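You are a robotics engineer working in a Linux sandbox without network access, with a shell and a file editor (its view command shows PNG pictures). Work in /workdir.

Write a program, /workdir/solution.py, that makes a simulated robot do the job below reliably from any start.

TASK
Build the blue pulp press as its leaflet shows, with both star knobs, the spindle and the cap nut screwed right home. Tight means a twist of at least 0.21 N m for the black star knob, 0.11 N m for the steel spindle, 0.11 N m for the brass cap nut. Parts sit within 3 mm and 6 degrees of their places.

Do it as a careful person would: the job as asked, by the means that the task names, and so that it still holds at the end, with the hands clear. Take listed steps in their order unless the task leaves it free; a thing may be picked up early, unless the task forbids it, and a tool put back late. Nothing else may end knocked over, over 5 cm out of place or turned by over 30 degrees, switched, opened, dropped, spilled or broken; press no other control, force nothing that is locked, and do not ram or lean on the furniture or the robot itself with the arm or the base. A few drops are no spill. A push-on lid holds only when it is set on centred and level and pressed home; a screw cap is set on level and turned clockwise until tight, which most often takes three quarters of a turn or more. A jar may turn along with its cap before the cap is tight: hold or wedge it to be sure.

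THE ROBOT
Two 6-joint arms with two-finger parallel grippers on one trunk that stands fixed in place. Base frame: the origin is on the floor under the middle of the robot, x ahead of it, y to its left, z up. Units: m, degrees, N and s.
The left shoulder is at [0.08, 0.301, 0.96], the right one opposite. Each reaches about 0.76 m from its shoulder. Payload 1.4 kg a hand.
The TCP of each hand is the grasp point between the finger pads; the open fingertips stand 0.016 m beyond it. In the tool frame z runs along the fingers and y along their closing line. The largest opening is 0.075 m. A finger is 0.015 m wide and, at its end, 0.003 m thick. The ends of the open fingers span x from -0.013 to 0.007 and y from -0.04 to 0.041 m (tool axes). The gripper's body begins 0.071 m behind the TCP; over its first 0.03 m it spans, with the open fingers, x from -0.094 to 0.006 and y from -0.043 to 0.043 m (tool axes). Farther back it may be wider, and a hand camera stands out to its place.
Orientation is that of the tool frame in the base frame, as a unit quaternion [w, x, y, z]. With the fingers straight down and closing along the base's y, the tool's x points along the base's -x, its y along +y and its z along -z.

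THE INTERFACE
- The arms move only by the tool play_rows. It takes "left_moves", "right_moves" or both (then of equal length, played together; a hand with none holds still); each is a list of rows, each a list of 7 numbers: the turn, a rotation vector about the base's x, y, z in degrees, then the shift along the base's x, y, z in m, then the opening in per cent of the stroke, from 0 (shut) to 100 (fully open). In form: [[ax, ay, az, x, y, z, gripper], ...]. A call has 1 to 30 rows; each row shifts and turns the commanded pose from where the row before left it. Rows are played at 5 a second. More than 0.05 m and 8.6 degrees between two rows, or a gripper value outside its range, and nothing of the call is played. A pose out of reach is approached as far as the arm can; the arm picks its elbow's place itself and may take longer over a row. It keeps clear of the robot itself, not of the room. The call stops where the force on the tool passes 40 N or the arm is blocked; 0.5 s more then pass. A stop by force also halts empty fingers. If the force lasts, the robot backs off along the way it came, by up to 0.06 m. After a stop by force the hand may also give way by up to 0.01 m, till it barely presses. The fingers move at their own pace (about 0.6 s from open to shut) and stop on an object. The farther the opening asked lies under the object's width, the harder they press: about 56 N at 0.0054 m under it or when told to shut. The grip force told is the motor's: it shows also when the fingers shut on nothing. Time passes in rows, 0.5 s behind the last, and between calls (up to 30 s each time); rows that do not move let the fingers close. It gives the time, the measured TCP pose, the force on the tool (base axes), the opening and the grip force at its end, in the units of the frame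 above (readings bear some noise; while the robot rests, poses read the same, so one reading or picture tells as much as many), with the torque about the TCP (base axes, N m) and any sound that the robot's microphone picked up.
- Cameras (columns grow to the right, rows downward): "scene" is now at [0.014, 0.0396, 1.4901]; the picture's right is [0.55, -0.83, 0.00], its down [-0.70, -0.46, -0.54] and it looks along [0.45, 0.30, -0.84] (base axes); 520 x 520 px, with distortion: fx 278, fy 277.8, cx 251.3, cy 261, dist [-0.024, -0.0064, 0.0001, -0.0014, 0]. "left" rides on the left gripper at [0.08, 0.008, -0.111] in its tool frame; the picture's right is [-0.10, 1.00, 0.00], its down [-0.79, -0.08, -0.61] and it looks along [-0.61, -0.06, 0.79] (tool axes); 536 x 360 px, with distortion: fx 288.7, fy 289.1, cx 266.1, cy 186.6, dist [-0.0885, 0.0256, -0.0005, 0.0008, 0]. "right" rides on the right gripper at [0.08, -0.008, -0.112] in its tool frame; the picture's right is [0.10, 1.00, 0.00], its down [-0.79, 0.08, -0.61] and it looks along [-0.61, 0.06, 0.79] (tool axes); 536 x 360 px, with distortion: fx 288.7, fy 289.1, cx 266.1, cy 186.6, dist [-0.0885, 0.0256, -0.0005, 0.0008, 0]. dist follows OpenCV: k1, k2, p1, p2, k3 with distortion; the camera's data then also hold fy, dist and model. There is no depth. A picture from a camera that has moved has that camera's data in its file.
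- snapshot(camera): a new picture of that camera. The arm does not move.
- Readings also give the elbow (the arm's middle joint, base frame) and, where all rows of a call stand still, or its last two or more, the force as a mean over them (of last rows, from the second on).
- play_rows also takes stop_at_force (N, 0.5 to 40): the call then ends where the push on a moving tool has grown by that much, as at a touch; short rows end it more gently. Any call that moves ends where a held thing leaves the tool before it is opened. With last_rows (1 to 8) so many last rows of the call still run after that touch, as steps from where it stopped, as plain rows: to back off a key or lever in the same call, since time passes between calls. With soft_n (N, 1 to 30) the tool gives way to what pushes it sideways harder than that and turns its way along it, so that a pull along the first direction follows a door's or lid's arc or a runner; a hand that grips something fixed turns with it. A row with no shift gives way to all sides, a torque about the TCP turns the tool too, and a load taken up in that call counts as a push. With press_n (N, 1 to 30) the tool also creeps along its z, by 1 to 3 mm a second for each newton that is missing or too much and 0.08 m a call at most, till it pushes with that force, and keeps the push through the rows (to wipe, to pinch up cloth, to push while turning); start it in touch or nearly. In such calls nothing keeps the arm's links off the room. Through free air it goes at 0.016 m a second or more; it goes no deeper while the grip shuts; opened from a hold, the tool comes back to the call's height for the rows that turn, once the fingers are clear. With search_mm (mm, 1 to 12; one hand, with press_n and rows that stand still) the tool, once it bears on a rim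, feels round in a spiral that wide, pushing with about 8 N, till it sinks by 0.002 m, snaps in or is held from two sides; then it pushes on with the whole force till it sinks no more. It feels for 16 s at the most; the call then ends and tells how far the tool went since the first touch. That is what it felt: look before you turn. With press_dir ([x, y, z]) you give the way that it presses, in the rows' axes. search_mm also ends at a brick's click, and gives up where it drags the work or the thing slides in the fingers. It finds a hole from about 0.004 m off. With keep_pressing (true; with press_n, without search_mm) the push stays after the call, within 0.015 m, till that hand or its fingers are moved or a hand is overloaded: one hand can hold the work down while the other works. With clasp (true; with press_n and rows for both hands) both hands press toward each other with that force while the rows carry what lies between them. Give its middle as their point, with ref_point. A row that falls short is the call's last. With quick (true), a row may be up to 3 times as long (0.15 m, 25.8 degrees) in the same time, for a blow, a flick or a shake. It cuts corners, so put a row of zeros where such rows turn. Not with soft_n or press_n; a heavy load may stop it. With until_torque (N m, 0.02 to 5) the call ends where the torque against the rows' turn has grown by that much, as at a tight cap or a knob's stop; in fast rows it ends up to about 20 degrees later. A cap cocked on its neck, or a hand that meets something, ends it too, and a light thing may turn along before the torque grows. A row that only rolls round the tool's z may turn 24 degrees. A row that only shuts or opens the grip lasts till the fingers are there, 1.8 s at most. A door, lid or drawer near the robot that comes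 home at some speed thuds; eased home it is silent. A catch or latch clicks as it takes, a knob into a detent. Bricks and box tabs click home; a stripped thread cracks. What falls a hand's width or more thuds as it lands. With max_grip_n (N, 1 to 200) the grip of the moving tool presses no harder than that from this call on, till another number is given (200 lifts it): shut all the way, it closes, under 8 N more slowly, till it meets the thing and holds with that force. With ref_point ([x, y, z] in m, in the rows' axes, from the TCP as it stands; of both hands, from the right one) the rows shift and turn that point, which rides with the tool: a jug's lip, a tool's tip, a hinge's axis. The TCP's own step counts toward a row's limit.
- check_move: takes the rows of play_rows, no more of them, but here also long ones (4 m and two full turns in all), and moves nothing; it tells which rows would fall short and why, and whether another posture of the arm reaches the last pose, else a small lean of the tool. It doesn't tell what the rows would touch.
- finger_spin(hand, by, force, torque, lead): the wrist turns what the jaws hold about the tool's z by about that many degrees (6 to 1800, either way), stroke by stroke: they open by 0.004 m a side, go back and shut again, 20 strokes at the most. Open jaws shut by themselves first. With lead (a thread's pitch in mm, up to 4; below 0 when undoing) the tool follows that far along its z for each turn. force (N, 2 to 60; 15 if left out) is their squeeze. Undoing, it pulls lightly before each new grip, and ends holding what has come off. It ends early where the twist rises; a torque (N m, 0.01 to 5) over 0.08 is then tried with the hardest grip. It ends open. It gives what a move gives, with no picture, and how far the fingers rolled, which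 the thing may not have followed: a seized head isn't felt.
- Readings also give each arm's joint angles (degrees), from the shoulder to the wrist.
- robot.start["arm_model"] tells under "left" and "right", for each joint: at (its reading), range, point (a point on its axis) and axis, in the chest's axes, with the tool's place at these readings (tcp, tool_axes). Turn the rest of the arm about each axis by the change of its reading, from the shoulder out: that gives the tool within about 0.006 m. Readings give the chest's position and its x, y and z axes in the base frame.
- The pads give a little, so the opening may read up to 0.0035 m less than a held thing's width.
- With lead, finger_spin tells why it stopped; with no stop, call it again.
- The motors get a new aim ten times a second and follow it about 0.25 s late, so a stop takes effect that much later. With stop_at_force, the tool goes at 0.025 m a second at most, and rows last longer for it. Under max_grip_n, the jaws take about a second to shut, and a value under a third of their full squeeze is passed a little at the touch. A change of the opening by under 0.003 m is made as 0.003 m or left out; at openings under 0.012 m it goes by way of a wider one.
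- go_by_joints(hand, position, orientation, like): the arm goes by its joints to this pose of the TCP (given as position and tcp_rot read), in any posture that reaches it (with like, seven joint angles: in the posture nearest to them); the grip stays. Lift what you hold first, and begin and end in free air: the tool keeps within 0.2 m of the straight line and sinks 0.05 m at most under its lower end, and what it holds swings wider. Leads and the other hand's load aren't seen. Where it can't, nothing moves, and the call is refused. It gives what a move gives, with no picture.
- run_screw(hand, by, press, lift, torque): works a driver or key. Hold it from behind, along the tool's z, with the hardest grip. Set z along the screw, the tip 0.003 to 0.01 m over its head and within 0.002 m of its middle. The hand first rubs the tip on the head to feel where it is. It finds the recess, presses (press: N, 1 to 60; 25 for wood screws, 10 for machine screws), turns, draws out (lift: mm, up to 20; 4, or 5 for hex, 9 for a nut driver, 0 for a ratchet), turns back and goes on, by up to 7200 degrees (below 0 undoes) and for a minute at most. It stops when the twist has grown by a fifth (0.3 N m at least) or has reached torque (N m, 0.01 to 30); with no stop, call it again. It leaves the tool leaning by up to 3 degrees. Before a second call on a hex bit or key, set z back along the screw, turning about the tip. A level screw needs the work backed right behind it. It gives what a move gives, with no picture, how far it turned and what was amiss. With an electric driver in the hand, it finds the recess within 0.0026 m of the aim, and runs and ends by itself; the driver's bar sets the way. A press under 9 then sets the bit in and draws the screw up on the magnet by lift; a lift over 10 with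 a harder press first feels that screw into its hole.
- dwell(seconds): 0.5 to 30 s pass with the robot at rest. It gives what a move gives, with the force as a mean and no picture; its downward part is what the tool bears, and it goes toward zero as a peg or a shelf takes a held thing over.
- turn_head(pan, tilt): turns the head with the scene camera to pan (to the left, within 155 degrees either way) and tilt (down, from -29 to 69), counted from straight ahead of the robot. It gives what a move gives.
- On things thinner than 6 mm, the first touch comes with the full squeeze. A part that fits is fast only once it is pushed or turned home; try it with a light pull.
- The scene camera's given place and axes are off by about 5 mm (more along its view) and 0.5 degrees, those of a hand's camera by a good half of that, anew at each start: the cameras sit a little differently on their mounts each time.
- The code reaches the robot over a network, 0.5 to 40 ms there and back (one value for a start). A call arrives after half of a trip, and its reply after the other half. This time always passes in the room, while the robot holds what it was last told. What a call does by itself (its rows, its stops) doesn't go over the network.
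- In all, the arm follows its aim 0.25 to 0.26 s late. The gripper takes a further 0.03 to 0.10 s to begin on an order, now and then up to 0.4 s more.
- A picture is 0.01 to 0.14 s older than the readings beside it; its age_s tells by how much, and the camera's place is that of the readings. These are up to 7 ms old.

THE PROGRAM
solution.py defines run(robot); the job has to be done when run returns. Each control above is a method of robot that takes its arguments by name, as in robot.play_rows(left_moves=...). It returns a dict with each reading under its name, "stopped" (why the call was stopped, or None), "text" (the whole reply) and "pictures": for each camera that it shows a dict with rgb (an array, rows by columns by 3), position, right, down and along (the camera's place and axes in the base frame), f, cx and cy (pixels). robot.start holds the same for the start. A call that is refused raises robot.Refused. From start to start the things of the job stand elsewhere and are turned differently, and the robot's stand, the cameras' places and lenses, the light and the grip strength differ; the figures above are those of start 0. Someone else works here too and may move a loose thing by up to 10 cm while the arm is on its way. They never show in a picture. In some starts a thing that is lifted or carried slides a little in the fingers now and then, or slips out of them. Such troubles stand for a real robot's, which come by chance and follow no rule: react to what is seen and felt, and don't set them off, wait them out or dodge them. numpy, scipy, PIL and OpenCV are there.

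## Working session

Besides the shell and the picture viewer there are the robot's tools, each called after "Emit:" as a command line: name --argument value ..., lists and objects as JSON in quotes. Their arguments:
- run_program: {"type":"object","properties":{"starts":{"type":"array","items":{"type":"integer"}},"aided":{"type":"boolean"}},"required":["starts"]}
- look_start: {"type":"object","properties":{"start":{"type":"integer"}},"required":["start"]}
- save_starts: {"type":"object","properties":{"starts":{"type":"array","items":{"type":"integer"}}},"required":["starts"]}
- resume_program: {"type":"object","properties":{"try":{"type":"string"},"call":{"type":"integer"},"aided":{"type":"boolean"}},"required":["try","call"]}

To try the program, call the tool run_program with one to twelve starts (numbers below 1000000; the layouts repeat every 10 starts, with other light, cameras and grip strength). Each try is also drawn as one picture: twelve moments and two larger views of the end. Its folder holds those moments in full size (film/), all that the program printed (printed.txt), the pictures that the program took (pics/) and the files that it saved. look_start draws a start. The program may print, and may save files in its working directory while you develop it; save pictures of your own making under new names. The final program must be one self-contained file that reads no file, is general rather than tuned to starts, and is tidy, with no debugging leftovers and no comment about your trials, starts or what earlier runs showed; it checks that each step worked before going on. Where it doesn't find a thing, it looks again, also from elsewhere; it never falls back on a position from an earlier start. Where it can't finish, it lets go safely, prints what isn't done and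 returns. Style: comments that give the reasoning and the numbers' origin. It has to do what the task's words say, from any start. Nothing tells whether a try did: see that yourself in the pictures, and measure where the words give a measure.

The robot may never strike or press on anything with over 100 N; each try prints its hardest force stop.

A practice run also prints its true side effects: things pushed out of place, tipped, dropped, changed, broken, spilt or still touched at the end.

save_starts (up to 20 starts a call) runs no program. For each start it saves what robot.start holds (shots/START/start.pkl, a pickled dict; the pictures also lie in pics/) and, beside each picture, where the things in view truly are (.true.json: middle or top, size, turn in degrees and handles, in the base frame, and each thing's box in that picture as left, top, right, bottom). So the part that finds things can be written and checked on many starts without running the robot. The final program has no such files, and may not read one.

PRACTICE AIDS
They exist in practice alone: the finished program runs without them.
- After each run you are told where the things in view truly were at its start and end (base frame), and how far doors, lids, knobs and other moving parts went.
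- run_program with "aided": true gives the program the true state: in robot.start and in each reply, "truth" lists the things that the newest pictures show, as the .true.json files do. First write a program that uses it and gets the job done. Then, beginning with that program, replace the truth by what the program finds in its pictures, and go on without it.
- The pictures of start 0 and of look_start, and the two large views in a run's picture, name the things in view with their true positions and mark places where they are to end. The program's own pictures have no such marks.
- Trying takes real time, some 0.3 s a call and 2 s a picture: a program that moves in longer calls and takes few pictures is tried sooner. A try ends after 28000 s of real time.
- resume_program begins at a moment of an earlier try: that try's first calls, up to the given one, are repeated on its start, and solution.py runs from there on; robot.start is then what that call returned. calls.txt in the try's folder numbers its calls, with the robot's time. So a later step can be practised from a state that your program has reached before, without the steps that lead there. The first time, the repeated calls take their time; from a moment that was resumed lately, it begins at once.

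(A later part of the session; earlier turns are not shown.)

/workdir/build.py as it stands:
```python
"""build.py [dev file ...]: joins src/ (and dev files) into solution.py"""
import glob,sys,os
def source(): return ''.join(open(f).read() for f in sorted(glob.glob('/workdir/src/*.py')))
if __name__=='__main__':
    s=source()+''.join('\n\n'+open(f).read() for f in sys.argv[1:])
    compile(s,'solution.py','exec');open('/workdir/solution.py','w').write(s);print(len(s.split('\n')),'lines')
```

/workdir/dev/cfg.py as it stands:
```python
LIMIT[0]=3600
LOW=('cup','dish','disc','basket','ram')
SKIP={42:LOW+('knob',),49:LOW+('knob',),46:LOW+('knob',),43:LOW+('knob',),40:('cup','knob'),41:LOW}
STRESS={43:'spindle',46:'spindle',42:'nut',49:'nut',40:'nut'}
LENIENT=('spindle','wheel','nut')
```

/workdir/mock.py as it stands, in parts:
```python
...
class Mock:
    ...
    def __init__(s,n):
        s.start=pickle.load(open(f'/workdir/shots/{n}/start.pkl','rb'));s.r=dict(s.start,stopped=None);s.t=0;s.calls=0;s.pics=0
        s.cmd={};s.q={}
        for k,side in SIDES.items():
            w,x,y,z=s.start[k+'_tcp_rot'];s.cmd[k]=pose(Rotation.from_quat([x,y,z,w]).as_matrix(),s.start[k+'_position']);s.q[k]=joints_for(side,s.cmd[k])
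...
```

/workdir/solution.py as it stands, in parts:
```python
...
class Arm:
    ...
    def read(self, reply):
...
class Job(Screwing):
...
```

```bash
cd /workdir && sed -i 's/s.cmd={};s.q={}/s.cmd={};s.q={};s.width=0/' mock.py && N=wheel python3 mock.py 9; python3 build.py dev/log.py dev/t_go.py dev/cfg.py; cat > lint.py <<'EOF'
"""names that are used but never defined, and functions that are never used"""
import ast,builtins,sys,collections
src=open(sys.argv[1] if len(sys.argv)>1 else 'solution.py').read();t=ast.parse(src)
defd=set(dir(builtins));use=collections.Counter();fn=set()
for n in ast.walk(t):
    if isinstance(n,(ast.FunctionDef,ast.ClassDef)):defd.add(n.name);fn.add(n.name)
    if isinstance(n,ast.arg):defd.add(n.arg)
    if isinstance(n,ast.alias):defd.add((n.asname or n.name).split('.')[0])
    if isinstance(n,ast.ExceptHandler) and n.name:defd.add(n.name)
    if isinstance(n,ast.Name):
        if isinstance(n.ctx,ast.Store):defd.add(n.id);fn.add(n.id)
        else:use[n.id]+=1
    if isinstance(n,ast.Attribute) and isinstance(n.ctx,ast.Load):use[n.attr]+=1
names={n.id for n in ast.walk(t) if isinstance(n,ast.Name) and isinstance(n.ctx,ast.Load)}
print('undefined',names-defd);print('unused',sorted(f for f in fn if not use[f] and not f.startswith('_')))
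EOF
python3 lint.py
```

```text
layout 9
RAKE wheel [ 10.  84.  46.  -3.  97. -81.] [-18.   2.   7.] [-45.   4.  -0.] | AGAIN wheel | sta 0.31 0.33 1.0 | pla wheel 0.31 0 55 15.0 0.0 False | pla wheel 1.0 0 25 0.0 30.0 True |   t 118 calls 54 pics 14 cpu 9
2609 lines
undefined set()
unused ['persistent_id', 'persistent_load', 'reducer_override', 'restore', 'sh', 'true_pose']
```

Emit:
run_program --starts '[40,41,42,43,46,49]' --aided true

```text
start 40: the program crashed; ended at 0 s after 0 calls; force stops 0; side effects: none; picture: runs/022_start40/film.png
truly, at the start (base frame, m): steel juice dish middle [0.208, 0.415, 0.751], turned -49.0 degrees; white drain disc middle [0.268, 0.284, 0.747], turned -45.0 degrees; steel press basket middle [0.422, 0.522, 0.77], turned -129.0 degrees; wooden ram middle [0.294, 0.58, 0.77], turned 126.0 degrees; steel pillar middle [0.435, 0.216, 0.78], turned 61.0 degrees; steel pillar middle [0.475, 0.473, 0.78], turned -34.0 degrees; blue yoke middle [0.39, 0.174, 0.751], turned 125.0 degrees; red hand wheel middle [0.521, 0.064, 0.752], turned -29.0 degrees; black star knob middle [0.639, 0.194, 0.75], turned 64.0 degrees; black star knob middle [0.547, 0.185, 0.75], turned -79.0 degrees; steel spindle middle [0.571, 0.36, 0.755], turned 88.0 degrees; brass cap nut middle [0.647, 0.305, 0.75], turned 17.0 degrees; blue press base middle [0.389, 0.361, 0.828], turned -45.0 degrees; yellow bottle middle [0.102, 0.611, 0.78], turned -44.0 degrees; pink bottle middle [0.153, 0.662, 0.78], turned -30.0 degrees; orange bottle middle [0.051, 0.56, 0.78], turned -58.0 degrees
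truly, at the end (base frame, m): steel juice dish middle [0.208, 0.415, 0.751], turned -49.0 degrees; white drain disc middle [0.268, 0.284, 0.747], turned -45.0 degrees; steel press basket middle [0.422, 0.522, 0.77], turned -129.0 degrees; wooden ram middle [0.294, 0.58, 0.77], turned 126.0 degrees; steel pillar middle [0.435, 0.216, 0.78], turned 61.0 degrees; steel pillar middle [0.475, 0.473, 0.78], turned -34.0 degrees; blue yoke middle [0.39, 0.174, 0.751], turned 125.0 degrees; red hand wheel middle [0.521, 0.064, 0.752], turned -29.0 degrees; black star knob middle [0.639, 0.194, 0.75], turned 64.0 degrees; black star knob middle [0.547, 0.185, 0.75], turned -79.0 degrees; steel spindle middle [0.571, 0.36, 0.755], turned 88.0 degrees; brass cap nut middle [0.647, 0.305, 0.75], turned 17.0 degrees; blue press base middle [0.389, 0.361, 0.828], turned -45.0 degrees; yellow bottle middle [0.102, 0.611, 0.78], turned -44.0 degrees; pink bottle middle [0.153, 0.662, 0.78], turned -30.0 degrees; orange bottle middle [0.051, 0.56, 0.78], turned -58.0 degrees
Traceback (most recent call last):
  File "solution.py", line 2543, in <module>
    _mount=Job.mount
           ^^^^^^^^^
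AttributeError: type object 'Job' has no attribute 'mount'

start 41: the program crashed; ended at 0 s after 0 calls; force stops 0; side effects: none; picture: runs/022_start41/film.png
truly, at the start (base frame, m): white drip cup middle [0.524, 0.176, 0.756], turned -126.0 degrees; steel juice dish middle [0.348, 0.139, 0.751], turned -38.0 degrees; white drain disc middle [0.341, -0.029, 0.747], turned -80.0 degrees; steel press basket middle [0.488, 0.05, 0.77], turned -118.0 degrees; wooden ram middle [0.61, 0.119, 0.77], turned 91.0 degrees; steel pillar middle [0.632, -0.111, 0.78], turned 50.0 degrees; steel pillar middle [0.669, -0.431, 0.78], turned -2.0 degrees; blue yoke middle [0.32, -0.203, 0.751], turned 100.0 degrees; red hand wheel middle [0.376, -0.469, 0.752], turned -169.0 degrees; black star knob middle [0.388, -0.346, 0.75], turned -22.0 degrees; black star knob middle [0.617, -0.459, 0.75], turned -128.0 degrees; steel spindle middle [0.615, -0.276, 0.755], turned 53.0 degrees; brass cap nut middle [0.52, -0.344, 0.75], turned -54.0 degrees; wooden parts holder middle [0.511, -0.273, 0.763], turned -91.0 degrees; blue press base middle [0.481, -0.12, 0.828], turned -90.0 degrees; orange bottle middle [0.382, 0.26, 0.78], turned -103.0 degrees
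truly, at the end (base frame, m): white drip cup middle [0.524, 0.176, 0.756], turned -126.0 degrees; steel juice dish middle [0.348, 0.139, 0.751], turned -38.0 degrees; white drain disc middle [0.341, -0.029, 0.747], turned -80.0 degrees; steel press basket middle [0.488, 0.05, 0.77], turned -118.0 degrees; wooden ram middle [0.61, 0.119, 0.77], turned 91.0 degrees; steel pillar middle [0.632, -0.111, 0.78], turned 50.0 degrees; steel pillar middle [0.669, -0.431, 0.78], turned -2.0 degrees; blue yoke middle [0.32, -0.203, 0.751], turned 100.0 degrees; red hand wheel middle [0.376, -0.469, 0.752], turned -169.0 degrees; black star knob middle [0.388, -0.346, 0.75], turned -22.0 degrees; black star knob middle [0.617, -0.459, 0.75], turned -128.0 degrees; steel spindle middle [0.615, -0.276, 0.755], turned 53.0 degrees; brass cap nut middle [0.52, -0.344, 0.75], turned -54.0 degrees; wooden parts holder middle [0.511, -0.273, 0.763], turned -91.0 degrees; blue press base middle [0.481, -0.12, 0.828], turned -90.0 degrees; orange bottle middle [0.382, 0.26, 0.78], turned -103.0 degrees
Traceback (most recent call last):
  File "solution.py", line 2543, in <module>
    _mount=Job.mount
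           ^^^^^^^^^
AttributeError: type object 'Job' has no attribute 'mount'

start 42: the program crashed; ended at 0 s after 0 calls; force stops 0; side effects: none; picture: runs/022_start42/film.png
truly, at the start (base frame, m): white drip cup middle [0.532, 0.23, 0.756], turned 104.0 degrees; steel juice dish middle [0.408, 0.15, 0.751], turned -176.0 degrees; white drain disc middle [0.369, -0.002, 0.747], turned 88.0 degrees; steel press basket middle [0.513, 0.135, 0.77], turned -82.0 degrees; wooden ram middle [0.627, 0.131, 0.77], turned 153.0 degrees; steel pillar middle [0.533, -0.422, 0.78], turned -94.0 degrees; steel pillar middle [0.614, -0.318, 0.78], turned -168.0 degrees; blue yoke middle [0.395, -0.187, 0.751], turned -83.0 degrees; red hand wheel middle [0.423, -0.383, 0.752], turned 37.0 degrees; black star knob middle [0.476, -0.293, 0.75], turned 96.0 degrees; black star knob middle [0.537, -0.294, 0.75], turned -72.0 degrees; steel spindle middle [0.74, -0.087, 0.754], turned 140.0 degrees; brass cap nut middle [0.61, -0.364, 0.75], turned 51.0 degrees; green bottle middle [0.396, 0.374, 0.78], turned -110.0 degrees; orange bottle middle [0.432, 0.31, 0.78], turned -103.0 degrees; purple bottle middle [0.468, 0.374, 0.78], turned -96.0 degrees
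truly, at the end (base frame, m): white drip cup middle [0.532, 0.23, 0.756], turned 104.0 degrees; steel juice dish middle [0.408, 0.15, 0.751], turned -176.0 degrees; white drain disc middle [0.369, -0.002, 0.747], turned 88.0 degrees; steel press basket middle [0.513, 0.135, 0.77], turned -82.0 degrees; wooden ram middle [0.627, 0.131, 0.77], turned 153.0 degrees; steel pillar middle [0.533, -0.422, 0.78], turned -94.0 degrees; steel pillar middle [0.614, -0.318, 0.78], turned -168.0 degrees; blue yoke middle [0.395, -0.187, 0.751], turned -83.0 degrees; red hand wheel middle [0.423, -0.383, 0.752], turned 37.0 degrees; black star knob middle [0.476, -0.293, 0.75], turned 96.0 degrees; black star knob middle [0.537, -0.294, 0.75], turned -72.0 degrees; steel spindle middle [0.74, -0.087, 0.754], turned 140.0 degrees; brass cap nut middle [0.61, -0.364, 0.75], turned 51.0 degrees; green bottle middle [0.396, 0.374, 0.78], turned -110.0 degrees; orange bottle middle [0.432, 0.31, 0.78], turned -103.0 degrees; purple bottle middle [0.468, 0.374, 0.78], turned -96.0 degrees
Traceback (most recent call last):
  File "solution.py", line 2543, in <module>
    _mount=Job.mount
           ^^^^^^^^^
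AttributeError: type object 'Job' has no attribute 'mount'

start 43: the program crashed; ended at 0 s after 0 calls; force stops 0; side effects: none; picture: runs/022_start43/film.png
truly, at the start (base frame, m): white drip cup middle [0.509, 0.188, 0.756], turned -80.0 degrees; steel juice dish middle [0.394, 0.116, 0.751], turned -161.0 degrees; white drain disc middle [0.34, -0.103, 0.747], turned -6.0 degrees; steel press basket middle [0.524, 0.086, 0.77], turned -90.0 degrees; wooden ram middle [0.626, 0.243, 0.77], turned -139.0 degrees; steel pillar middle [0.349, -0.176, 0.78], turned -95.0 degrees; steel pillar middle [0.61, -0.304, 0.78], turned 170.0 degrees; blue yoke middle [0.353, -0.386, 0.751], turned -87.0 degrees; red hand wheel middle [0.661, -0.38, 0.752], turned -15.0 degrees; black star knob middle [0.412, -0.342, 0.75], turned -84.0 degrees; black star knob middle [0.497, -0.388, 0.75], turned -163.0 degrees; steel spindle middle [0.522, -0.238, 0.762], turned 27.0 degrees; brass cap nut middle [0.48, -0.458, 0.75], turned -127.0 degrees; green bottle middle [0.346, 0.374, 0.78], turned -110.0 degrees; orange bottle middle [0.382, 0.31, 0.78], turned -103.0 degrees; purple bottle middle [0.418, 0.374, 0.78], turned -96.0 degrees
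truly, at the end (base frame, m): white drip cup middle [0.509, 0.188, 0.756], turned -80.0 degrees; steel juice dish middle [0.394, 0.116, 0.751], turned -161.0 degrees; white drain disc middle [0.34, -0.103, 0.747], turned -6.0 degrees; steel press basket middle [0.524, 0.086, 0.77], turned -90.0 degrees; wooden ram middle [0.626, 0.243, 0.77], turned -139.0 degrees; steel pillar middle [0.349, -0.176, 0.78], turned -95.0 degrees; steel pillar middle [0.61, -0.304, 0.78], turned 170.0 degrees; blue yoke middle [0.353, -0.386, 0.751], turned -87.0 degrees; red hand wheel middle [0.661, -0.38, 0.752], turned -15.0 degrees; black star knob middle [0.412, -0.342, 0.75], turned -84.0 degrees; black star knob middle [0.497, -0.388, 0.75], turned -163.0 degrees; steel spindle middle [0.522, -0.238, 0.762], turned 27.0 degrees; brass cap nut middle [0.48, -0.458, 0.75], turned -127.0 degrees; green bottle middle [0.346, 0.374, 0.78], turned -110.0 degrees; orange bottle middle [0.382, 0.31, 0.78], turned -103.0 degrees; purple bottle middle [0.418, 0.374, 0.78], turned -96.0 degrees
Traceback (most recent call last):
  File "solution.py", line 2543, in <module>
    _mount=Job.mount
           ^^^^^^^^^
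AttributeError: type object 'Job' has no attribute 'mount'

start 46: the program crashed; ended at 0 s after 0 calls; force stops 0; side effects: none; picture: runs/022_start46/film.png
truly, at the start (base frame, m): white drip cup middle [0.401, 0.273, 0.756], turned -165.0 degrees; steel juice dish middle [0.397, 0.395, 0.751], turned 168.0 degrees; white drain disc middle [0.327, 0.187, 0.747], turned -89.0 degrees; steel press basket middle [0.511, 0.287, 0.77], turned -93.0 degrees; wooden ram middle [0.535, 0.427, 0.77], turned -176.0 degrees; steel pillar middle [0.647, 0.128, 0.78], turned -80.0 degrees; steel pillar middle [0.346, -0.144, 0.78], turned -25.0 degrees; blue yoke middle [0.346, 0.008, 0.751], turned -92.0 degrees; red hand wheel middle [0.6, -0.221, 0.752], turned -80.0 degrees; black star knob middle [0.403, -0.233, 0.75], turned 136.0 degrees; black star knob middle [0.566, -0.134, 0.75], turned -120.0 degrees; steel spindle middle [0.635, -0.06, 0.755], turned 172.0 degrees; brass cap nut middle [0.642, -0.129, 0.75], turned 169.0 degrees; blue press base middle [0.481, 0.13, 0.828], turned -90.0 degrees; wooden parts holder middle [0.463, -0.041, 0.763], turned -81.0 degrees; orange bottle middle [0.382, 0.51, 0.78], turned -103.0 degrees
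truly, at the end (base frame, m): white drip cup middle [0.401, 0.273, 0.756], turned -165.0 degrees; steel juice dish middle [0.397, 0.395, 0.751], turned 168.0 degrees; white drain disc middle [0.327, 0.187, 0.747], turned -89.0 degrees; steel press basket middle [0.511, 0.287, 0.77], turned -93.0 degrees; wooden ram middle [0.535, 0.427, 0.77], turned -176.0 degrees; steel pillar middle [0.647, 0.128, 0.78], turned -80.0 degrees; steel pillar middle [0.346, -0.144, 0.78], turned -25.0 degrees; blue yoke middle [0.346, 0.008, 0.751], turned -92.0 degrees; red hand wheel middle [0.6, -0.221, 0.752], turned -80.0 degrees; black star knob middle [0.403, -0.233, 0.75], turned 136.0 degrees; black star knob middle [0.566, -0.134, 0.75], turned -120.0 degrees; steel spindle middle [0.635, -0.06, 0.755], turned 172.0 degrees; brass cap nut middle [0.642, -0.129, 0.75], turned 169.0 degrees; blue press base middle [0.481, 0.13, 0.828], turned -90.0 degrees; wooden parts holder middle [0.463, -0.041, 0.763], turned -81.0 degrees; orange bottle middle [0.382, 0.51, 0.78], turned -103.0 degrees
Traceback (most recent call last):
  File "solution.py", line 2543, in <module>
    _mount=Job.mount
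           ^^^^^^^^^
AttributeError: type object 'Job' has no attribute 'mount'

start 49: the program crashed; ended at 0 s after 0 calls; force stops 0; side effects: none; picture: runs/022_start49/film.png
truly, at the start (base frame, m): white drip cup middle [0.505, 0.437, 0.756], turned -136.0 degrees; steel juice dish middle [0.265, 0.357, 0.751], turned -67.0 degrees; white drain disc middle [0.307, 0.243, 0.747], turned -42.0 degrees; steel press basket middle [0.378, 0.435, 0.77], turned -45.0 degrees; wooden ram middle [0.34, 0.568, 0.77], turned -36.0 degrees; steel pillar middle [0.444, 0.048, 0.78], turned 75.0 degrees; steel pillar middle [0.328, 0.172, 0.78], turned -39.0 degrees; blue yoke middle [0.443, 0.13, 0.751], turned -41.0 degrees; red hand wheel middle [0.783, 0.227, 0.752], turned -94.0 degrees; black star knob middle [0.688, 0.064, 0.75], turned 40.0 degrees; black star knob middle [0.658, 0.298, 0.75], turned -43.0 degrees; steel spindle middle [0.551, 0.193, 0.754], turned -105.0 degrees; brass cap nut middle [0.617, 0.108, 0.75], turned -79.0 degrees; blue press base middle [0.46, 0.29, 0.828], turned -45.0 degrees; yellow bottle middle [0.173, 0.54, 0.78], turned -44.0 degrees; pink bottle middle [0.224, 0.591, 0.78], turned -30.0 degrees
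truly, at the end (base frame, m): white drip cup middle [0.505, 0.437, 0.756], turned -136.0 degrees; steel juice dish middle [0.265, 0.357, 0.751], turned -67.0 degrees; white drain disc middle [0.307, 0.243, 0.747], turned -42.0 degrees; steel press basket middle [0.378, 0.435, 0.77], turned -45.0 degrees; wooden ram middle [0.34, 0.568, 0.77], turned -36.0 degrees; steel pillar middle [0.444, 0.048, 0.78], turned 75.0 degrees; steel pillar middle [0.328, 0.172, 0.78], turned -39.0 degrees; blue yoke middle [0.443, 0.13, 0.751], turned -41.0 degrees; red hand wheel middle [0.783, 0.227, 0.752], turned -94.0 degrees; black star knob middle [0.688, 0.064, 0.75], turned 40.0 degrees; black star knob middle [0.658, 0.298, 0.75], turned -43.0 degrees; steel spindle middle [0.551, 0.193, 0.754], turned -105.0 degrees; brass cap nut middle [0.617, 0.108, 0.75], turned -79.0 degrees; blue press base middle [0.46, 0.29, 0.828], turned -45.0 degrees; yellow bottle middle [0.173, 0.54, 0.78], turned -44.0 degrees; pink bottle middle [0.224, 0.591, 0.78], turned -30.0 degrees
Traceback (most recent call last):
  File "solution.py", line 2543, in <module>
    _mount=Job.mount
           ^^^^^^^^^
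AttributeError: type object 'Job' has no attribute 'mount'
```

```bash
cd /workdir && python3 - <<'EOF'
s=open('dev/log.py').read();i=s.index('_mount=Job.mount');print(s[i:]);open('dev/log.py','w').write(s[:i])
s=open('build.py').read();open('build.py','w').write(s+'''    os.makedirs('/tmp/chk',exist_ok=True);os.system('cd /tmp/chk && python3 -c "import runpy;runpy.run_path(\\'/workdir/solution.py\\');print(\\'imports\\')"')
''')
EOF
python3 build.py dev/log.py dev/t_go.py dev/cfg.py; python3 lint.py
```

```text
_mount=Job.mount
def mount(s,thing,seat):
    _mount(s,thing,seat);say('   truth',truth_of(s,thing.name));checkpoint(s,thing.name)
Job.mount=mount

imports
2605 lines
undefined set()
unused ['persistent_id', 'persistent_load', 'reducer_override', 'restore', 'sh', 'true_pose']
```

Emit:
run_program --starts '[40,41,42,43,46,49]' --aided true

```text
start 40: the program ran to its end; ended at 1598 s after 852 calls; force stops 0; side effects: none; picture: runs/023_start40/film.png
truly, at the start (base frame, m): steel juice dish middle [0.208, 0.415, 0.751], turned -49.0 degrees; white drain disc middle [0.268, 0.284, 0.747], turned -45.0 degrees; steel press basket middle [0.422, 0.522, 0.77], turned -129.0 degrees; wooden ram middle [0.294, 0.58, 0.77], turned 126.0 degrees; steel pillar middle [0.435, 0.216, 0.78], turned 61.0 degrees; steel pillar middle [0.475, 0.473, 0.78], turned -34.0 degrees; blue yoke middle [0.39, 0.174, 0.751], turned 125.0 degrees; red hand wheel middle [0.521, 0.064, 0.752], turned -29.0 degrees; black star knob middle [0.639, 0.194, 0.75], turned 64.0 degrees; black star knob middle [0.547, 0.185, 0.75], turned -79.0 degrees; steel spindle middle [0.571, 0.36, 0.755], turned 88.0 degrees; brass cap nut middle [0.647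, 0.305, 0.75], turned 17.0 degrees; blue press base middle [0.389, 0.361, 0.828], turned -45.0 degrees; yellow bottle middle [0.102, 0.611, 0.78], turned -44.0 degrees; pink bottle middle [0.153, 0.662, 0.78], turned -30.0 degrees; orange bottle middle [0.051, 0.56, 0.78], turned -58.0 degrees
truly, at the end (base frame, m): white drip cup middle [0.15, 0.497, 0.756], turned 153.0 degrees; steel juice dish middle [0.399, 0.372, 0.803], turned -49.0 degrees; steel press basket middle [0.409, 0.381, 0.826], turned -143.0 degrees; wooden ram middle [0.407, 0.381, 0.84], turned 106.0 degrees; steel pillar middle [0.463, 0.328, 0.842], turned 77.0 degrees; steel pillar middle [0.356, 0.435, 0.842], turned 5.0 degrees; blue yoke middle [0.409, 0.382, 0.893], turned 135.0 degrees; red hand wheel middle [0.521, 0.064, 0.752], turned -29.0 degrees; black star knob middle [0.639, 0.194, 0.75], turned 64.0 degrees; black star knob middle [0.547, 0.185, 0.75], turned -79.0 degrees; steel spindle middle [0.334, 0.202, 0.755], turned -1.0 degrees; brass cap nut middle [0.647, 0.305, 0.75], turned 17.0 degrees; blue press base middle [0.389, 0.361, 0.828], turned -45.0 degrees
The yoke won't go in; trying again
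The spindle is not where it was; trying again
The spindle lies the other way; trying again
The spindle is not where it was; trying again
The spindle lies the other way; trying again
The fingers missed the spindle; trying again
The spindle is not where it was; trying again
The spindle lies the other way; trying again
The spindle lies the other way; trying again
The spindle lies the other way; trying again
The spindle lies the other way; trying again
The left arm stopped in row 5 (left hand): the held thing left the tool; the commanded pose is now the measured one; trying again

start 41: the program ran to its end; ended at 1579 s after 698 calls; force stops 0; side effects: none; picture: runs/023_start41/film.png
truly, at the start (base frame, m): white drip cup middle [0.524, 0.176, 0.756], turned -126.0 degrees; steel juice dish middle [0.348, 0.139, 0.751], turned -38.0 degrees; white drain disc middle [0.341, -0.029, 0.747], turned -80.0 degrees; steel press basket middle [0.488, 0.05, 0.77], turned -118.0 degrees; wooden ram middle [0.61, 0.119, 0.77], turned 91.0 degrees; steel pillar middle [0.632, -0.111, 0.78], turned 50.0 degrees; steel pillar middle [0.669, -0.431, 0.78], turned -2.0 degrees; blue yoke middle [0.32, -0.203, 0.751], turned 100.0 degrees; red hand wheel middle [0.376, -0.469, 0.752], turned -169.0 degrees; black star knob middle [0.388, -0.346, 0.75], turned -22.0 degrees; black star knob middle [0.617, -0.459, 0.75], turned -128.0 degrees; steel spindle middle [0.615, -0.276, 0.755], turned 53.0 degrees; brass cap nut middle [0.52, -0.344, 0.75], turned -54.0 degrees; wooden parts holder middle [0.511, -0.273, 0.763], turned -91.0 degrees; blue press base middle [0.481, -0.12, 0.828], turned -90.0 degrees; orange bottle middle [0.382, 0.26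, 0.78], turned -103.0 degrees
truly, at the end (base frame, m): white drip cup middle [0.524, 0.176, 0.756], turned -126.0 degrees; steel juice dish middle [0.348, 0.139, 0.751], turned -38.0 degrees; white drain disc middle [0.341, -0.029, 0.747], turned -80.0 degrees; steel press basket middle [0.488, 0.05, 0.77], turned -118.0 degrees; wooden ram middle [0.61, 0.119, 0.77], turned 91.0 degrees; steel pillar middle [0.509, -0.045, 0.842], turned 58.0 degrees; steel pillar middle [0.51, -0.195, 0.842], turned -1.0 degrees; blue yoke middle [0.51, -0.12, 0.893], turned 90.0 degrees; red hand wheel middle [0.376, -0.469, 0.752], turned -169.0 degrees; black star knob middle [0.51, -0.045, 0.91], turned 97.0 degrees; black star knob middle [0.51, -0.195, 0.91], turned -67.0 degrees; steel spindle middle [0.321, -0.232, 0.754], turned 30.0 degrees; brass cap nut middle [0.52, -0.344, 0.75], turned -54.0 degrees; green bottle middle [0.346, 0.324, 0.78], turned -110.0 degrees; orange bottle middle [0.382, 0.26, 0.78], turned -103.0 degrees; purple bottle middle [0.418, 0.324, 0.78], turned -96.0 degrees
The spindle lies the other way; trying again
The spindle lies the other way; trying again
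The spindle lies the other way; trying again
The spindle lies the other way; trying again
The spindle is not where it was; trying again
The spindle lies the other way; trying again
The spindle lies the other way; trying again
The spindle lies the other way; trying again
The spindle is not where it was; trying again
The spindle is not where it was; trying again
The fingers don't get round the spindle; trying again

start 42: the program ran to its end; ended at 1461 s after 666 calls; force stops 0; side effects: none; picture: runs/023_start42/film.png
truly, at the start (base frame, m): white drip cup middle [0.532, 0.23, 0.756], turned 104.0 degrees; steel juice dish middle [0.408, 0.15, 0.751], turned -176.0 degrees; white drain disc middle [0.369, -0.002, 0.747], turned 88.0 degrees; steel press basket middle [0.513, 0.135, 0.77], turned -82.0 degrees; wooden ram middle [0.627, 0.131, 0.77], turned 153.0 degrees; steel pillar middle [0.533, -0.422, 0.78], turned -94.0 degrees; steel pillar middle [0.614, -0.318, 0.78], turned -168.0 degrees; blue yoke middle [0.395, -0.187, 0.751], turned -83.0 degrees; red hand wheel middle [0.423, -0.383, 0.752], turned 37.0 degrees; black star knob middle [0.476, -0.293, 0.75], turned 96.0 degrees; black star knob middle [0.537, -0.294, 0.75], turned -72.0 degrees; steel spindle middle [0.74, -0.087, 0.754], turned 140.0 degrees; brass cap nut middle [0.61, -0.364, 0.75], turned 51.0 degrees; green bottle middle [0.396, 0.374, 0.78], turned -110.0 degrees; orange bottle middle [0.432, 0.31, 0.78], turned -103.0 degrees; purple bottle middle [0.468, 0.374, 0.78], turned -96.0 degrees
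truly, at the end (base frame, m): white drip cup middle [0.532, 0.23, 0.756], turned 104.0 degrees; steel juice dish middle [0.408, 0.15, 0.751], turned -176.0 degrees; white drain disc middle [0.369, -0.002, 0.747], turned 88.0 degrees; steel press basket middle [0.513, 0.135, 0.77], turned -82.0 degrees; wooden ram middle [0.627, 0.131, 0.77], turned 153.0 degrees; steel pillar middle [0.56, -0.145, 0.842], turned -19.0 degrees; steel pillar middle [0.56, 0.005, 0.842], turned -102.0 degrees; blue yoke middle [0.56, -0.069, 0.893], turned -90.0 degrees; red hand wheel middle [0.423, -0.383, 0.752], turned 37.0 degrees; black star knob middle [0.476, -0.293, 0.75], turned 96.0 degrees; black star knob middle [0.537, -0.294, 0.75], turned -72.0 degrees; steel spindle middle [0.728, -0.07, 0.755], turned 104.0 degrees; brass cap nut middle [0.61, -0.364, 0.75], turned 51.0 degrees; green bottle middle [0.396, 0.374, 0.78], turned -110.0 degrees; orange bottle middle [0.432, 0.31, 0.78], turned -103.0 degrees; purple bottle middle [0.468, 0.374, 0.78], turned -96.0 degrees
The spindle lies the other way; trying again
The right arm stopped in row 15 (right hand): the arm was blocked (hand on something outside); the commanded pose is now the measured one; trying again
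The right arm stopped in row 8 (right hand): the arm was blocked (hand on something outside); the commanded pose is now the measured one; trying again
The spindle lies the other way; trying again
The spindle lies the other way; trying again
The spindle lies the other way; trying again
No hand gets at the spindle; trying again
No hand gets at the spindle; trying again

start 43: the program ran to its end; ended at 1485 s after 677 calls; force stops 0; side effects: none; picture: runs/023_start43/film.png
truly, at the start (base frame, m): white drip cup middle [0.509, 0.188, 0.756], turned -80.0 degrees; steel juice dish middle [0.394, 0.116, 0.751], turned -161.0 degrees; white drain disc middle [0.34, -0.103, 0.747], turned -6.0 degrees; steel press basket middle [0.524, 0.086, 0.77], turned -90.0 degrees; wooden ram middle [0.626, 0.243, 0.77], turned -139.0 degrees; steel pillar middle [0.349, -0.176, 0.78], turned -95.0 degrees; steel pillar middle [0.61, -0.304, 0.78], turned 170.0 degrees; blue yoke middle [0.353, -0.386, 0.751], turned -87.0 degrees; red hand wheel middle [0.661, -0.38, 0.752], turned -15.0 degrees; black star knob middle [0.412, -0.342, 0.75], turned -84.0 degrees; black star knob middle [0.497, -0.388, 0.75], turned -163.0 degrees; steel spindle middle [0.522, -0.238, 0.762], turned 27.0 degrees; brass cap nut middle [0.48, -0.458, 0.75], turned -127.0 degrees; green bottle middle [0.346, 0.374, 0.78], turned -110.0 degrees; orange bottle middle [0.382, 0.31, 0.78], turned -103.0 degrees; purple bottle middle [0.418, 0.374, 0.78], turned -96.0 degrees
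truly, at the end (base frame, m): white drip cup middle [0.509, 0.188, 0.756], turned -80.0 degrees; steel juice dish middle [0.394, 0.116, 0.751], turned -161.0 degrees; white drain disc middle [0.34, -0.103, 0.747], turned -6.0 degrees; steel press basket middle [0.524, 0.086, 0.77], turned -90.0 degrees; wooden ram middle [0.626, 0.243, 0.77], turned -139.0 degrees; steel pillar middle [0.51, 0.005, 0.842], turned -37.0 degrees; steel pillar middle [0.51, -0.145, 0.842], turned -162.0 degrees; blue yoke middle [0.51, -0.07, 0.893], turned 89.0 degrees; red hand wheel middle [0.51, -0.071, 0.936], turned 13.0 degrees; black star knob middle [0.412, -0.342, 0.75], turned -84.0 degrees; black star knob middle [0.497, -0.388, 0.75], turned -163.0 degrees; steel spindle middle [0.51, -0.07, 0.915], turned -166.0 degrees; brass cap nut middle [0.51, -0.07, 0.958], turned -13.0 degrees; green bottle middle [0.346, 0.374, 0.78], turned -110.0 degrees; orange bottle middle [0.382, 0.31, 0.78], turned -103.0 degrees; purple bottle middle [0.418, 0.374, 0.78], turned -96.0 degrees
The spindle lies the other way; trying again
The spindle lies the other way; trying again
The spindle lies the other way; trying again
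The spindle lies the other way; trying again

start 46: the program ran to its end; ended at 1730 s after 878 calls; force stops 0; side effects: none; picture: runs/023_start46/film.png
truly, at the start (base frame, m): white drip cup middle [0.401, 0.273, 0.756], turned -165.0 degrees; steel juice dish middle [0.397, 0.395, 0.751], turned 168.0 degrees; white drain disc middle [0.327, 0.187, 0.747], turned -89.0 degrees; steel press basket middle [0.511, 0.287, 0.77], turned -93.0 degrees; wooden ram middle [0.535, 0.427, 0.77], turned -176.0 degrees; steel pillar middle [0.647, 0.128, 0.78], turned -80.0 degrees; steel pillar middle [0.346, -0.144, 0.78], turned -25.0 degrees; blue yoke middle [0.346, 0.008, 0.751], turned -92.0 degrees; red hand wheel middle [0.6, -0.221, 0.752], turned -80.0 degrees; black star knob middle [0.403, -0.233, 0.75], turned 136.0 degrees; black star knob middle [0.566, -0.134, 0.75], turned -120.0 degrees; steel spindle middle [0.635, -0.06, 0.755], turned 172.0 degrees; brass cap nut middle [0.642, -0.129, 0.75], turned 169.0 degrees; blue press base middle [0.481, 0.13, 0.828], turned -90.0 degrees; wooden parts holder middle [0.463, -0.041, 0.763], turned -81.0 degrees; orange bottle middle [0.382, 0.51, 0.78], turned -103.0 degrees
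truly, at the end (base frame, m): white drip cup middle [0.401, 0.273, 0.756], turned -165.0 degrees; steel juice dish middle [0.397, 0.395, 0.751], turned 168.0 degrees; white drain disc middle [0.327, 0.187, 0.747], turned -89.0 degrees; steel press basket middle [0.511, 0.287, 0.77], turned -93.0 degrees; wooden ram middle [0.535, 0.427, 0.77], turned -176.0 degrees; steel pillar middle [0.51, 0.206, 0.842], turned -110.0 degrees; steel pillar middle [0.51, 0.055, 0.842], turned 33.0 degrees; blue yoke middle [0.51, 0.131, 0.893], turned -90.0 degrees; red hand wheel middle [0.51, 0.131, 0.936], turned -12.0 degrees; black star knob middle [0.403, -0.233, 0.75], turned 136.0 degrees; black star knob middle [0.566, -0.134, 0.75], turned -120.0 degrees; steel spindle middle [0.51, 0.131, 0.915], turned -120.0 degrees; brass cap nut middle [0.51, 0.131, 0.958], turned -106.0 degrees; orange bottle middle [0.382, 0.51, 0.78], turned -103.0 degrees
The fingers missed the spindle; trying again
The spindle is not where it was; trying again
The fingers don't get round the spindle; trying again
The spindle lies the other way; trying again
The spindle lies the other way; trying again
The spindle lies the other way; trying again
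The spindle lies the other way; trying again
No clear way for the right arm; trying again

start 49: the program ran to its end; ended at 1547 s after 759 calls; force stops 0; side effects: none; picture: runs/023_start49/film.png
truly, at the start (base frame, m): white drip cup middle [0.505, 0.437, 0.756], turned -136.0 degrees; steel juice dish middle [0.265, 0.357, 0.751], turned -67.0 degrees; white drain disc middle [0.307, 0.243, 0.747], turned -42.0 degrees; steel press basket middle [0.378, 0.435, 0.77], turned -45.0 degrees; wooden ram middle [0.34, 0.568, 0.77], turned -36.0 degrees; steel pillar middle [0.444, 0.048, 0.78], turned 75.0 degrees; steel pillar middle [0.328, 0.172, 0.78], turned -39.0 degrees; blue yoke middle [0.443, 0.13, 0.751], turned -41.0 degrees; red hand wheel middle [0.783, 0.227, 0.752], turned -94.0 degrees; black star knob middle [0.688, 0.064, 0.75], turned 40.0 degrees; black star knob middle [0.658, 0.298, 0.75], turned -43.0 degrees; steel spindle middle [0.551, 0.193, 0.754], turned -105.0 degrees; brass cap nut middle [0.617, 0.108, 0.75], turned -79.0 degrees; blue press base middle [0.46, 0.29, 0.828], turned -45.0 degrees; yellow bottle middle [0.173, 0.54, 0.78], turned -44.0 degrees; pink bottle middle [0.224, 0.591, 0.78], turned -30.0 degrees
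truly, at the end (base frame, m): white drip cup middle [0.505, 0.437, 0.756], turned -136.0 degrees; steel juice dish middle [0.265, 0.357, 0.751], turned -67.0 degrees; white drain disc middle [0.307, 0.243, 0.747], turned -42.0 degrees; steel press basket middle [0.378, 0.435, 0.77], turned -45.0 degrees; wooden ram middle [0.285, 0.591, 0.77], turned -37.0 degrees; steel pillar middle [0.534, 0.258, 0.842], turned 121.0 degrees; steel pillar middle [0.428, 0.364, 0.842], turned -10.0 degrees; blue yoke middle [0.481, 0.311, 0.893], turned -44.0 degrees; red hand wheel middle [0.789, 0.265, 0.752], turned -112.0 degrees; black star knob middle [0.688, 0.064, 0.75], turned 40.0 degrees; black star knob middle [0.658, 0.298, 0.75], turned -43.0 degrees; steel spindle middle [0.481, 0.311, 0.915], turned -100.0 degrees; brass cap nut middle [0.617, 0.108, 0.75], turned -79.0 degrees; orange bottle middle [0.122, 0.489, 0.78], turned -58.0 degrees; yellow bottle middle [0.173, 0.54, 0.78], turned -44.0 degrees; green bottle middle [0.051, 0.509, 0.78], turned -65.0 degrees
The spindle lies the other way; trying again
The spindle lies the other way; trying again
The left arm stopped in row 6 (left hand): the held thing left the tool; the commanded pose is now the measured one; trying again
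No hand gets at the wheel; trying again
No hand gets at the wheel; trying again
No hand gets at the wheel; trying again
No hand gets at the wheel; trying again
```

```bash
cd /workdir; grep -h checkpoint runs/023_start4[36]/dev.txt; for s in 43; do awk '/checkpoint yoke/{n++} n>=1' runs/023_start$s/dev.txt | grep -v trim | sed 's/  */ /g' | cut -c1-130 | awk '/ step /{printf "%s ", $NF; next}{print}' | head -190; done
```

```text
== checkpoint survey 81 t 236.7 wall 268 cpu 60 MB 436
== checkpoint pillar 126 t 305.0 wall 350 cpu 64 MB 437
== checkpoint pillar 179 t 382.0 wall 455 cpu 66 MB 438
== checkpoint yoke 231 t 461.5 wall 567 cpu 70 MB 439
== checkpoint spindle 429 t 940.8 wall 1360 cpu 103 MB 444
== checkpoint wheel 503 t 1043.9 wall 1527 cpu 110 MB 445
== checkpoint nut 676 t 1481.5 wall 2422 cpu 121 MB 450
== checkpoint survey 43 t 134.8 wall 196 cpu 47 MB 389
== checkpoint pillar 91 t 209.4 wall 290 cpu 50 MB 389
== checkpoint pillar 137 t 278.1 wall 374 cpu 53 MB 389
== checkpoint yoke 211 t 374.2 wall 511 cpu 58 MB 389
== checkpoint spindle 541 t 1145.2 wall 1503 cpu 150 MB 389
== checkpoint wheel 654 t 1291.6 wall 1723 cpu 158 MB 389
== checkpoint nut 877 t 1726.0 wall 2502 cpu 172 MB 392
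== checkpoint yoke 231 t 461.5 wall 567 cpu 70 MB 439
[231] staging 0.0000 0.28 0.60
[231] plan spindle 0.37 1 180 180.00 202.50 False
[237] lying #27 5.75 [ 0. -0. 174. 43.7 -82.4 0. ]
[237] mishap the spindle lies the other way
[237] staging 0.0000 0.32 0.55
[237] plan spindle 0.56 1 185 172.50 165.00 False
[239] lying #28 5.89 [ 0. -0. -174. -43.9 82.3 0. ]
[239] mishap the spindle lies the other way
[239] staging 0.0000 0.24 0.53
[239] plan spindle 0.30 1 180 180.00 195.00 False
[241] lying #29 5.70 [ 0. -0. 174. 41.7 -76.4 0. ]
[241] mishap the spindle lies the other way
[241] staging 0.0000 0.25 0.52
[241] plan spindle 0.42 1 185 172.50 157.50 False
[243] lying #30 5.50 [0. 0. 6. 5.1 4.4 0. ]
[243] eye #31 0.41
[245] lying #32 5.20 [ -0. 0. 166.3 -36.4 79.5 0. ]
[245] mishap the spindle lies the other way
[246] staging 0.0000 0.30 0.52
[246] plan spindle 0.53 1 180 195.00 202.50 False
[248] lying #33 6.35 [ -0. -0. 12. -13.3 -6. 0. ]
[248] eye #34 0.48
[250] lying #35 5.20 [-0. -0. -6. 7.1 1.8 0. ]
[250] eye #36 0.60
[257] grip [0.1 0. 0.2 0.4 0. 2.1] 0.0155
[259] hold #37 0.61 inhand [-0.7 -2.1 27.9] -111.10
[267] staging 0.41 0.35 0.55
[267] plan spindle 0.41 1 70 0.0000 345.00 True
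[269] lying #38 10.58 [-0.4 0.7 0. 2.9 3.7 0. ]
[269] eye #39 0.36
[271] lying #40 8.99 [-0. -0. -0.2 -1. -0.3 0. ]
[271] eye #41 0.48
[278] grip [-0.1 0.6 -0.4 0.1 -0.3 0.1] 0.0287
[280] hold #42 0.44 inhand [-0.3 0.2 11.4] 67.40
[286] sight #43 0.65 0.58 inhand [-0. 0.3 10.6] 69.10
[296] sight #44 0.68 0.57 inhand [ 0.2 -0.1 10.3] 68.90
[296] miss [ 0.1 0.5 -0.1 -0.7 -0.9 0.3]
[301] sight #45 0.66 0.53 inhand [ 0.1 0.2 10.5] 68.70
[301] miss [ 0.1 -0.5 0.3 0.4 0.1 0.2]
[302] depth 0.0082 [ 0.4 -1.3 14.7 1.6 0.5 -28.8]
[306] seat [ 0.1 -0.3 14.6 0.7 0.5 -16.2]
[311] sight #46 0.70 0.44
[311] set spindle [-0.11 -1.12 -0.67] 0.36 -14.62 0.44
 truth [([0.51, -0.069, 0.926], -165.0, 0)]
 truth before [([0.51, -0.069, 0.926], -165.0, 0)]
[313] strokes spindle 0.36 1 45 0.0000 127.50
[316] eye #47 0.61
 true z [0.926]
[318] eye #48 0.49
 true z [0.926]
[329] stroke False False 126.89 0.10 0.0283 0.0145
[333] stroke False False 127.34 0.0300 0.0287 0.0135
[337] stroke False False 127.40 0.0900 0.0288 0.0124
[341] eye #49 0.54
 true z [0.924]
[341] high [ 0. 0. -36.3 0.1 0. 13. ]
[343] stroke False False 127.89 0.0600 0.0288 0.0130
[347] stroke False False 127.60 0.10 0.0283 0.0120
[351] stroke False False 127.59 0.12 0.0286 0.0109
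[355] eye #50 0.47
 true z [0.922]
[355] high [ 0. 0. -59.3 0.1 0. 11.2]
[357] stroke False False 127.53 0.0300 0.0288 0.0112
[361] stroke False False 127.76 0.0800 0.0288 0.0101
[365] stroke False False 127.57 0.0500 0.0283 0.0091
[369] eye #51 0.50
 true z [0.92]
[369] high [ 0. 0. -82.2 0.1 -0. 7.9]
[371] stroke False False 126.98 0.0800 0.0286 0.0079
[375] stroke False False 127.51 0.0800 0.0288 0.0068
[379] stroke False False 127.65 0.0800 0.0288 0.0058
[383] eye #52 0.53
 true z [0.918]
[383] high [ -0. -0. -104.3 0.1 -0. 5.8]
[385] stroke False False 127.37 0.0300 0.0284 0.0058
[389] stroke False False 127.37 0.0700 0.0284 0.0048
[393] stroke False False 127.25 0.0600 0.0288 0.0037
[397] eye #53 0.53
 true z [0.916]
[397] high [ -0. -0. -126.3 0.1 -0. 4.1]
[399] stroke False False 127.05 0.0800 0.0290 0.0041
[403] stroke False False 127.14 0.35 0.0287 0.0031
[407] stroke False False 127.70 0.31 0.0286 0.0020
[411] eye #54 0.52
 true z [0.915]
[411] high [ -0. -0. -148.2 0.1 -0. 2.5]
[413] stroke False False 128.04 0.36 0.0286 0.0025
[417] stroke False False 127.46 0.27 0.0283 0.0015
0.88 [421] stroke True True 5.59 0.88 0.0281 0.0004
[425] eye #55 0.45
 true z [0.915]
[425] high [ 0. 0. -49.3 -0.1 0. 1.3]
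[427] sight #56 0.69 0.51
[427] set spindle [-0.51 0.86 2.45] 0.89 -49.10 0.51
 truth [([0.51, -0.07, 0.915], -166.0, 0)]
 lenient the spindle sits askew
 truth [([0.51, -0.07, 0.915], -166.0, 0)]
 truth [([0.51, -0.07, 0.915], -166.0, 0)]
== checkpoint spindle 429 t 940.8 wall 1360 cpu 103 MB 444
[429] strokes spindle 0.35 1 40 0.0000 127.50
[431] eye #57 0.48
 true z [0.915]
[433] eye #58 0.50
 true z [0.915]
 stress 2.0 turned 0.7 M [0.06, 0.03, 0.17] F [8.6, 1.2, 0.1] w 0.0279
 stress 4.5 turned 0.9 M [0.19, 0.12, 0.78] F [3.9, -0.1, 1.2] w 0.0279
 stress 7.0 turned 2.2 M [-0.05, 0.16, 1.13] F [8.1, -0.4, 1.3] w 0.0279
 stress 9.5 turned 5.1 M [-0.05, 0.16, 1.03] F [8.5, 0.2, 0.2] w 0.028
 stress 12.0 turned 7.6 M [-0.02, 0.15, 0.94] F [8.3, 0.4, 0.4] w 0.0281
 stress 14.5 turned 10.4 M [-0.05, 0.09, 0.86] F [7.3, 1.5, 0.2] w 0.0281
 stress 17.0 turned 12.6 M [0.07, 0.14, 0.85] F [8.4, 0.8, 0.3] w 0.0283
 stress 19.5 turned 16.3 M [-0.04, 0.11, 0.59] F [6.5, 2.6, 0.2] w 0.0283
 stress 22.0 turned 18.7 M [0.03, 0.11, 0.59] F [8.0, 1.4, -0.6] w 0.0283
 stress 24.5 turned 21.5 M [0.04, 0.09, 0.46] F [6.3, -0.3, -0.2] w 0.028
 stress 27.0 turned 24.3 M [0.03, 0.07, 0.41] F [8.0, 1.9, 1.0] w 0.028
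 stress 29.5 turned 26.5 M [-0.02, 0.12, 0.51] F [7.1, 0.6, -0.3] w 0.0279
 stress 32.0 turned 27.8 M [0.01, 0.17, 0.71] F [7.4, 0.4, 0.6] w 0.0277
 stress 34.5 turned 29.8 M [-0.06, 0.16, 0.95] F [6.5, 0.5, -0.4] w 0.0277
 stress 37.0 turned 31.5 M [-0.05, 0.16, 1.06] F [7.3, 1.2, -0.8] w 0.0277
 stress 39.5 turned 33.8 M [-0.03, 0.16, 1.09] F [6.7, -0.6, 0.0] w 0.0279
[459] eye #59 0.35
 true z [0.915]
 truth [([0.51, -0.07, 0.915], -166.0, 0)] [([0.481, -0.07, 0.828], -90.0, 0)]
[460] plan wheel 0.97 1 40 82.50 285.00 True
[463] eye #60 0.84
[465] eye #61 0.67
[471] grip [ 0. 0.4 -0. -0.8 -1.2 -0.3] 0.0251
[473] hold #62 0.69 inhand [-0.5 -0.3 8. ] 39.90
[479] sight #63 0.65 0.65 inhand [-0.3 -0.3 7.9] 40.20
[485] sight #64 0.65 0.64 inhand [-0.3 -0.4 7.8] 40.10
[485] miss [ 0.5 -0.6 -0.7 0.5 -0.9 0.5]
[492] sight #65 0.66 0.63 inhand [-0.4 -0.4 7.9] 40.10
[492] miss [ 1.1 -0.1 -1.5 -0.2 -0. 0.2]
[493] depth 0.0109 [ 2.3 2.1 156. -0.1 0.5 -22.1]
[496] seat [ 0.4 0.5 157.4 0. 0.5 -2.2]
[501] sight #66 0.63 0.69
[501] set wheel [0.61 0.52 1.25] 0.71 -157.43 0.69
 truth [([0.51, -0.069, 0.936], 7.0, 0)]
 truth [([0.51, -0.069, 0.936], 7.0, 0)]
== checkpoint wheel 503 t 1043.9 wall 1527 cpu 110 MB 445
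[503] plan nut 0.88 1 30 7.50 300.00 True
[506] eye #67 0.68
[508] eye #68 0.61
[517] grip [ 0. 0.3 -0. -0.6 -0. -1. ] 0.0242
[519] hold #69 0.68 inhand [-1.8 -0. 9.9] 25.80
[524] sight #70 0.66 0.63 inhand [-0. -0.4 7.3] 26.30
[532] sight #71 0.66 0.63 inhand [-0.2 -0.4 7.5] 26.20
[532] miss [ 1. 0.5 -2.6 -0. 0.6 1.3]
[533] depth 0.0015 [ 0.6 1. 64.9 -0.4 0.4 -7.5]
[535] seat [ 0.6 1. 64.9 -0. 0.6 -6.3]
[540] sight #72 0.67 0.63
[540] set nut [-0.23 -0.31 2.13] 0.96 -64.89 0.63
 truth [([0.511, -0.07, 0.964], -13.0, 0)]
 truth before [([0.511, -0.07, 0.964], -13.0, 0)]
[542] strokes nut 0.48 1 60 0.0000 127.50
[545] eye #73 0.40
 true z [0.964]
[547] eye #74 0.47
 true z [0.964]
[558] stroke False False 127.34 0.0700 0.0244 0.0075
[562] stroke False False 127.87 0.0700 0.0242 0.0072
[566] stroke False False 127.83 0.0700 0.0245 0.0068
[570] eye #75 0.45
 true z [0.963]
[570] high [ 0. 0. -87.9 0.1 0. 6.5]
[572] stroke False False 128.00 0.0800 0.0248 0.0065
[576] stroke False False 127.93 0.0600 0.0246 0.0061
[580] stroke False False 127.75 0.0800 0.0242 0.0058
[584] eye #76 0.53
 true z [0.962]
[584] high [ -0. -0. -111.6 0.1 0. 5.8]
[586] stroke False False 127.85 0.10 0.0244 0.0058
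[590] stroke False False 127.63 0.10 0.0244 0.0054
[594] stroke False False 128.08 0.0400 0.0246 0.0051
[598] eye #77 0.41
 true z [0.961]
[598] high [ -0. -0. -135.2 0.1 0. 4.6]
[600] stroke False False 127.37 0.0800 0.0248 0.0046
[604] stroke False False 127.88 0.13 0.0246 0.0042
[608] stroke False False 127.73 0.12 0.0242 0.0039
[612] eye #78 0.54
 true z [0.96]
[612] high [ -0. -0. -158.2 0. 0. 3.3]
[614] stroke False False 127.68 0.0700 0.0244 0.0033
[618] stroke False False 127.84 0.0500 0.0245 0.0030
[622] stroke False False 127.90 0.0800 0.0246 0.0026
[626] eye #79 0.64
 true z [0.959]
[626] high [ 0. 0. 178.4 0.1 0. 2.8]
```

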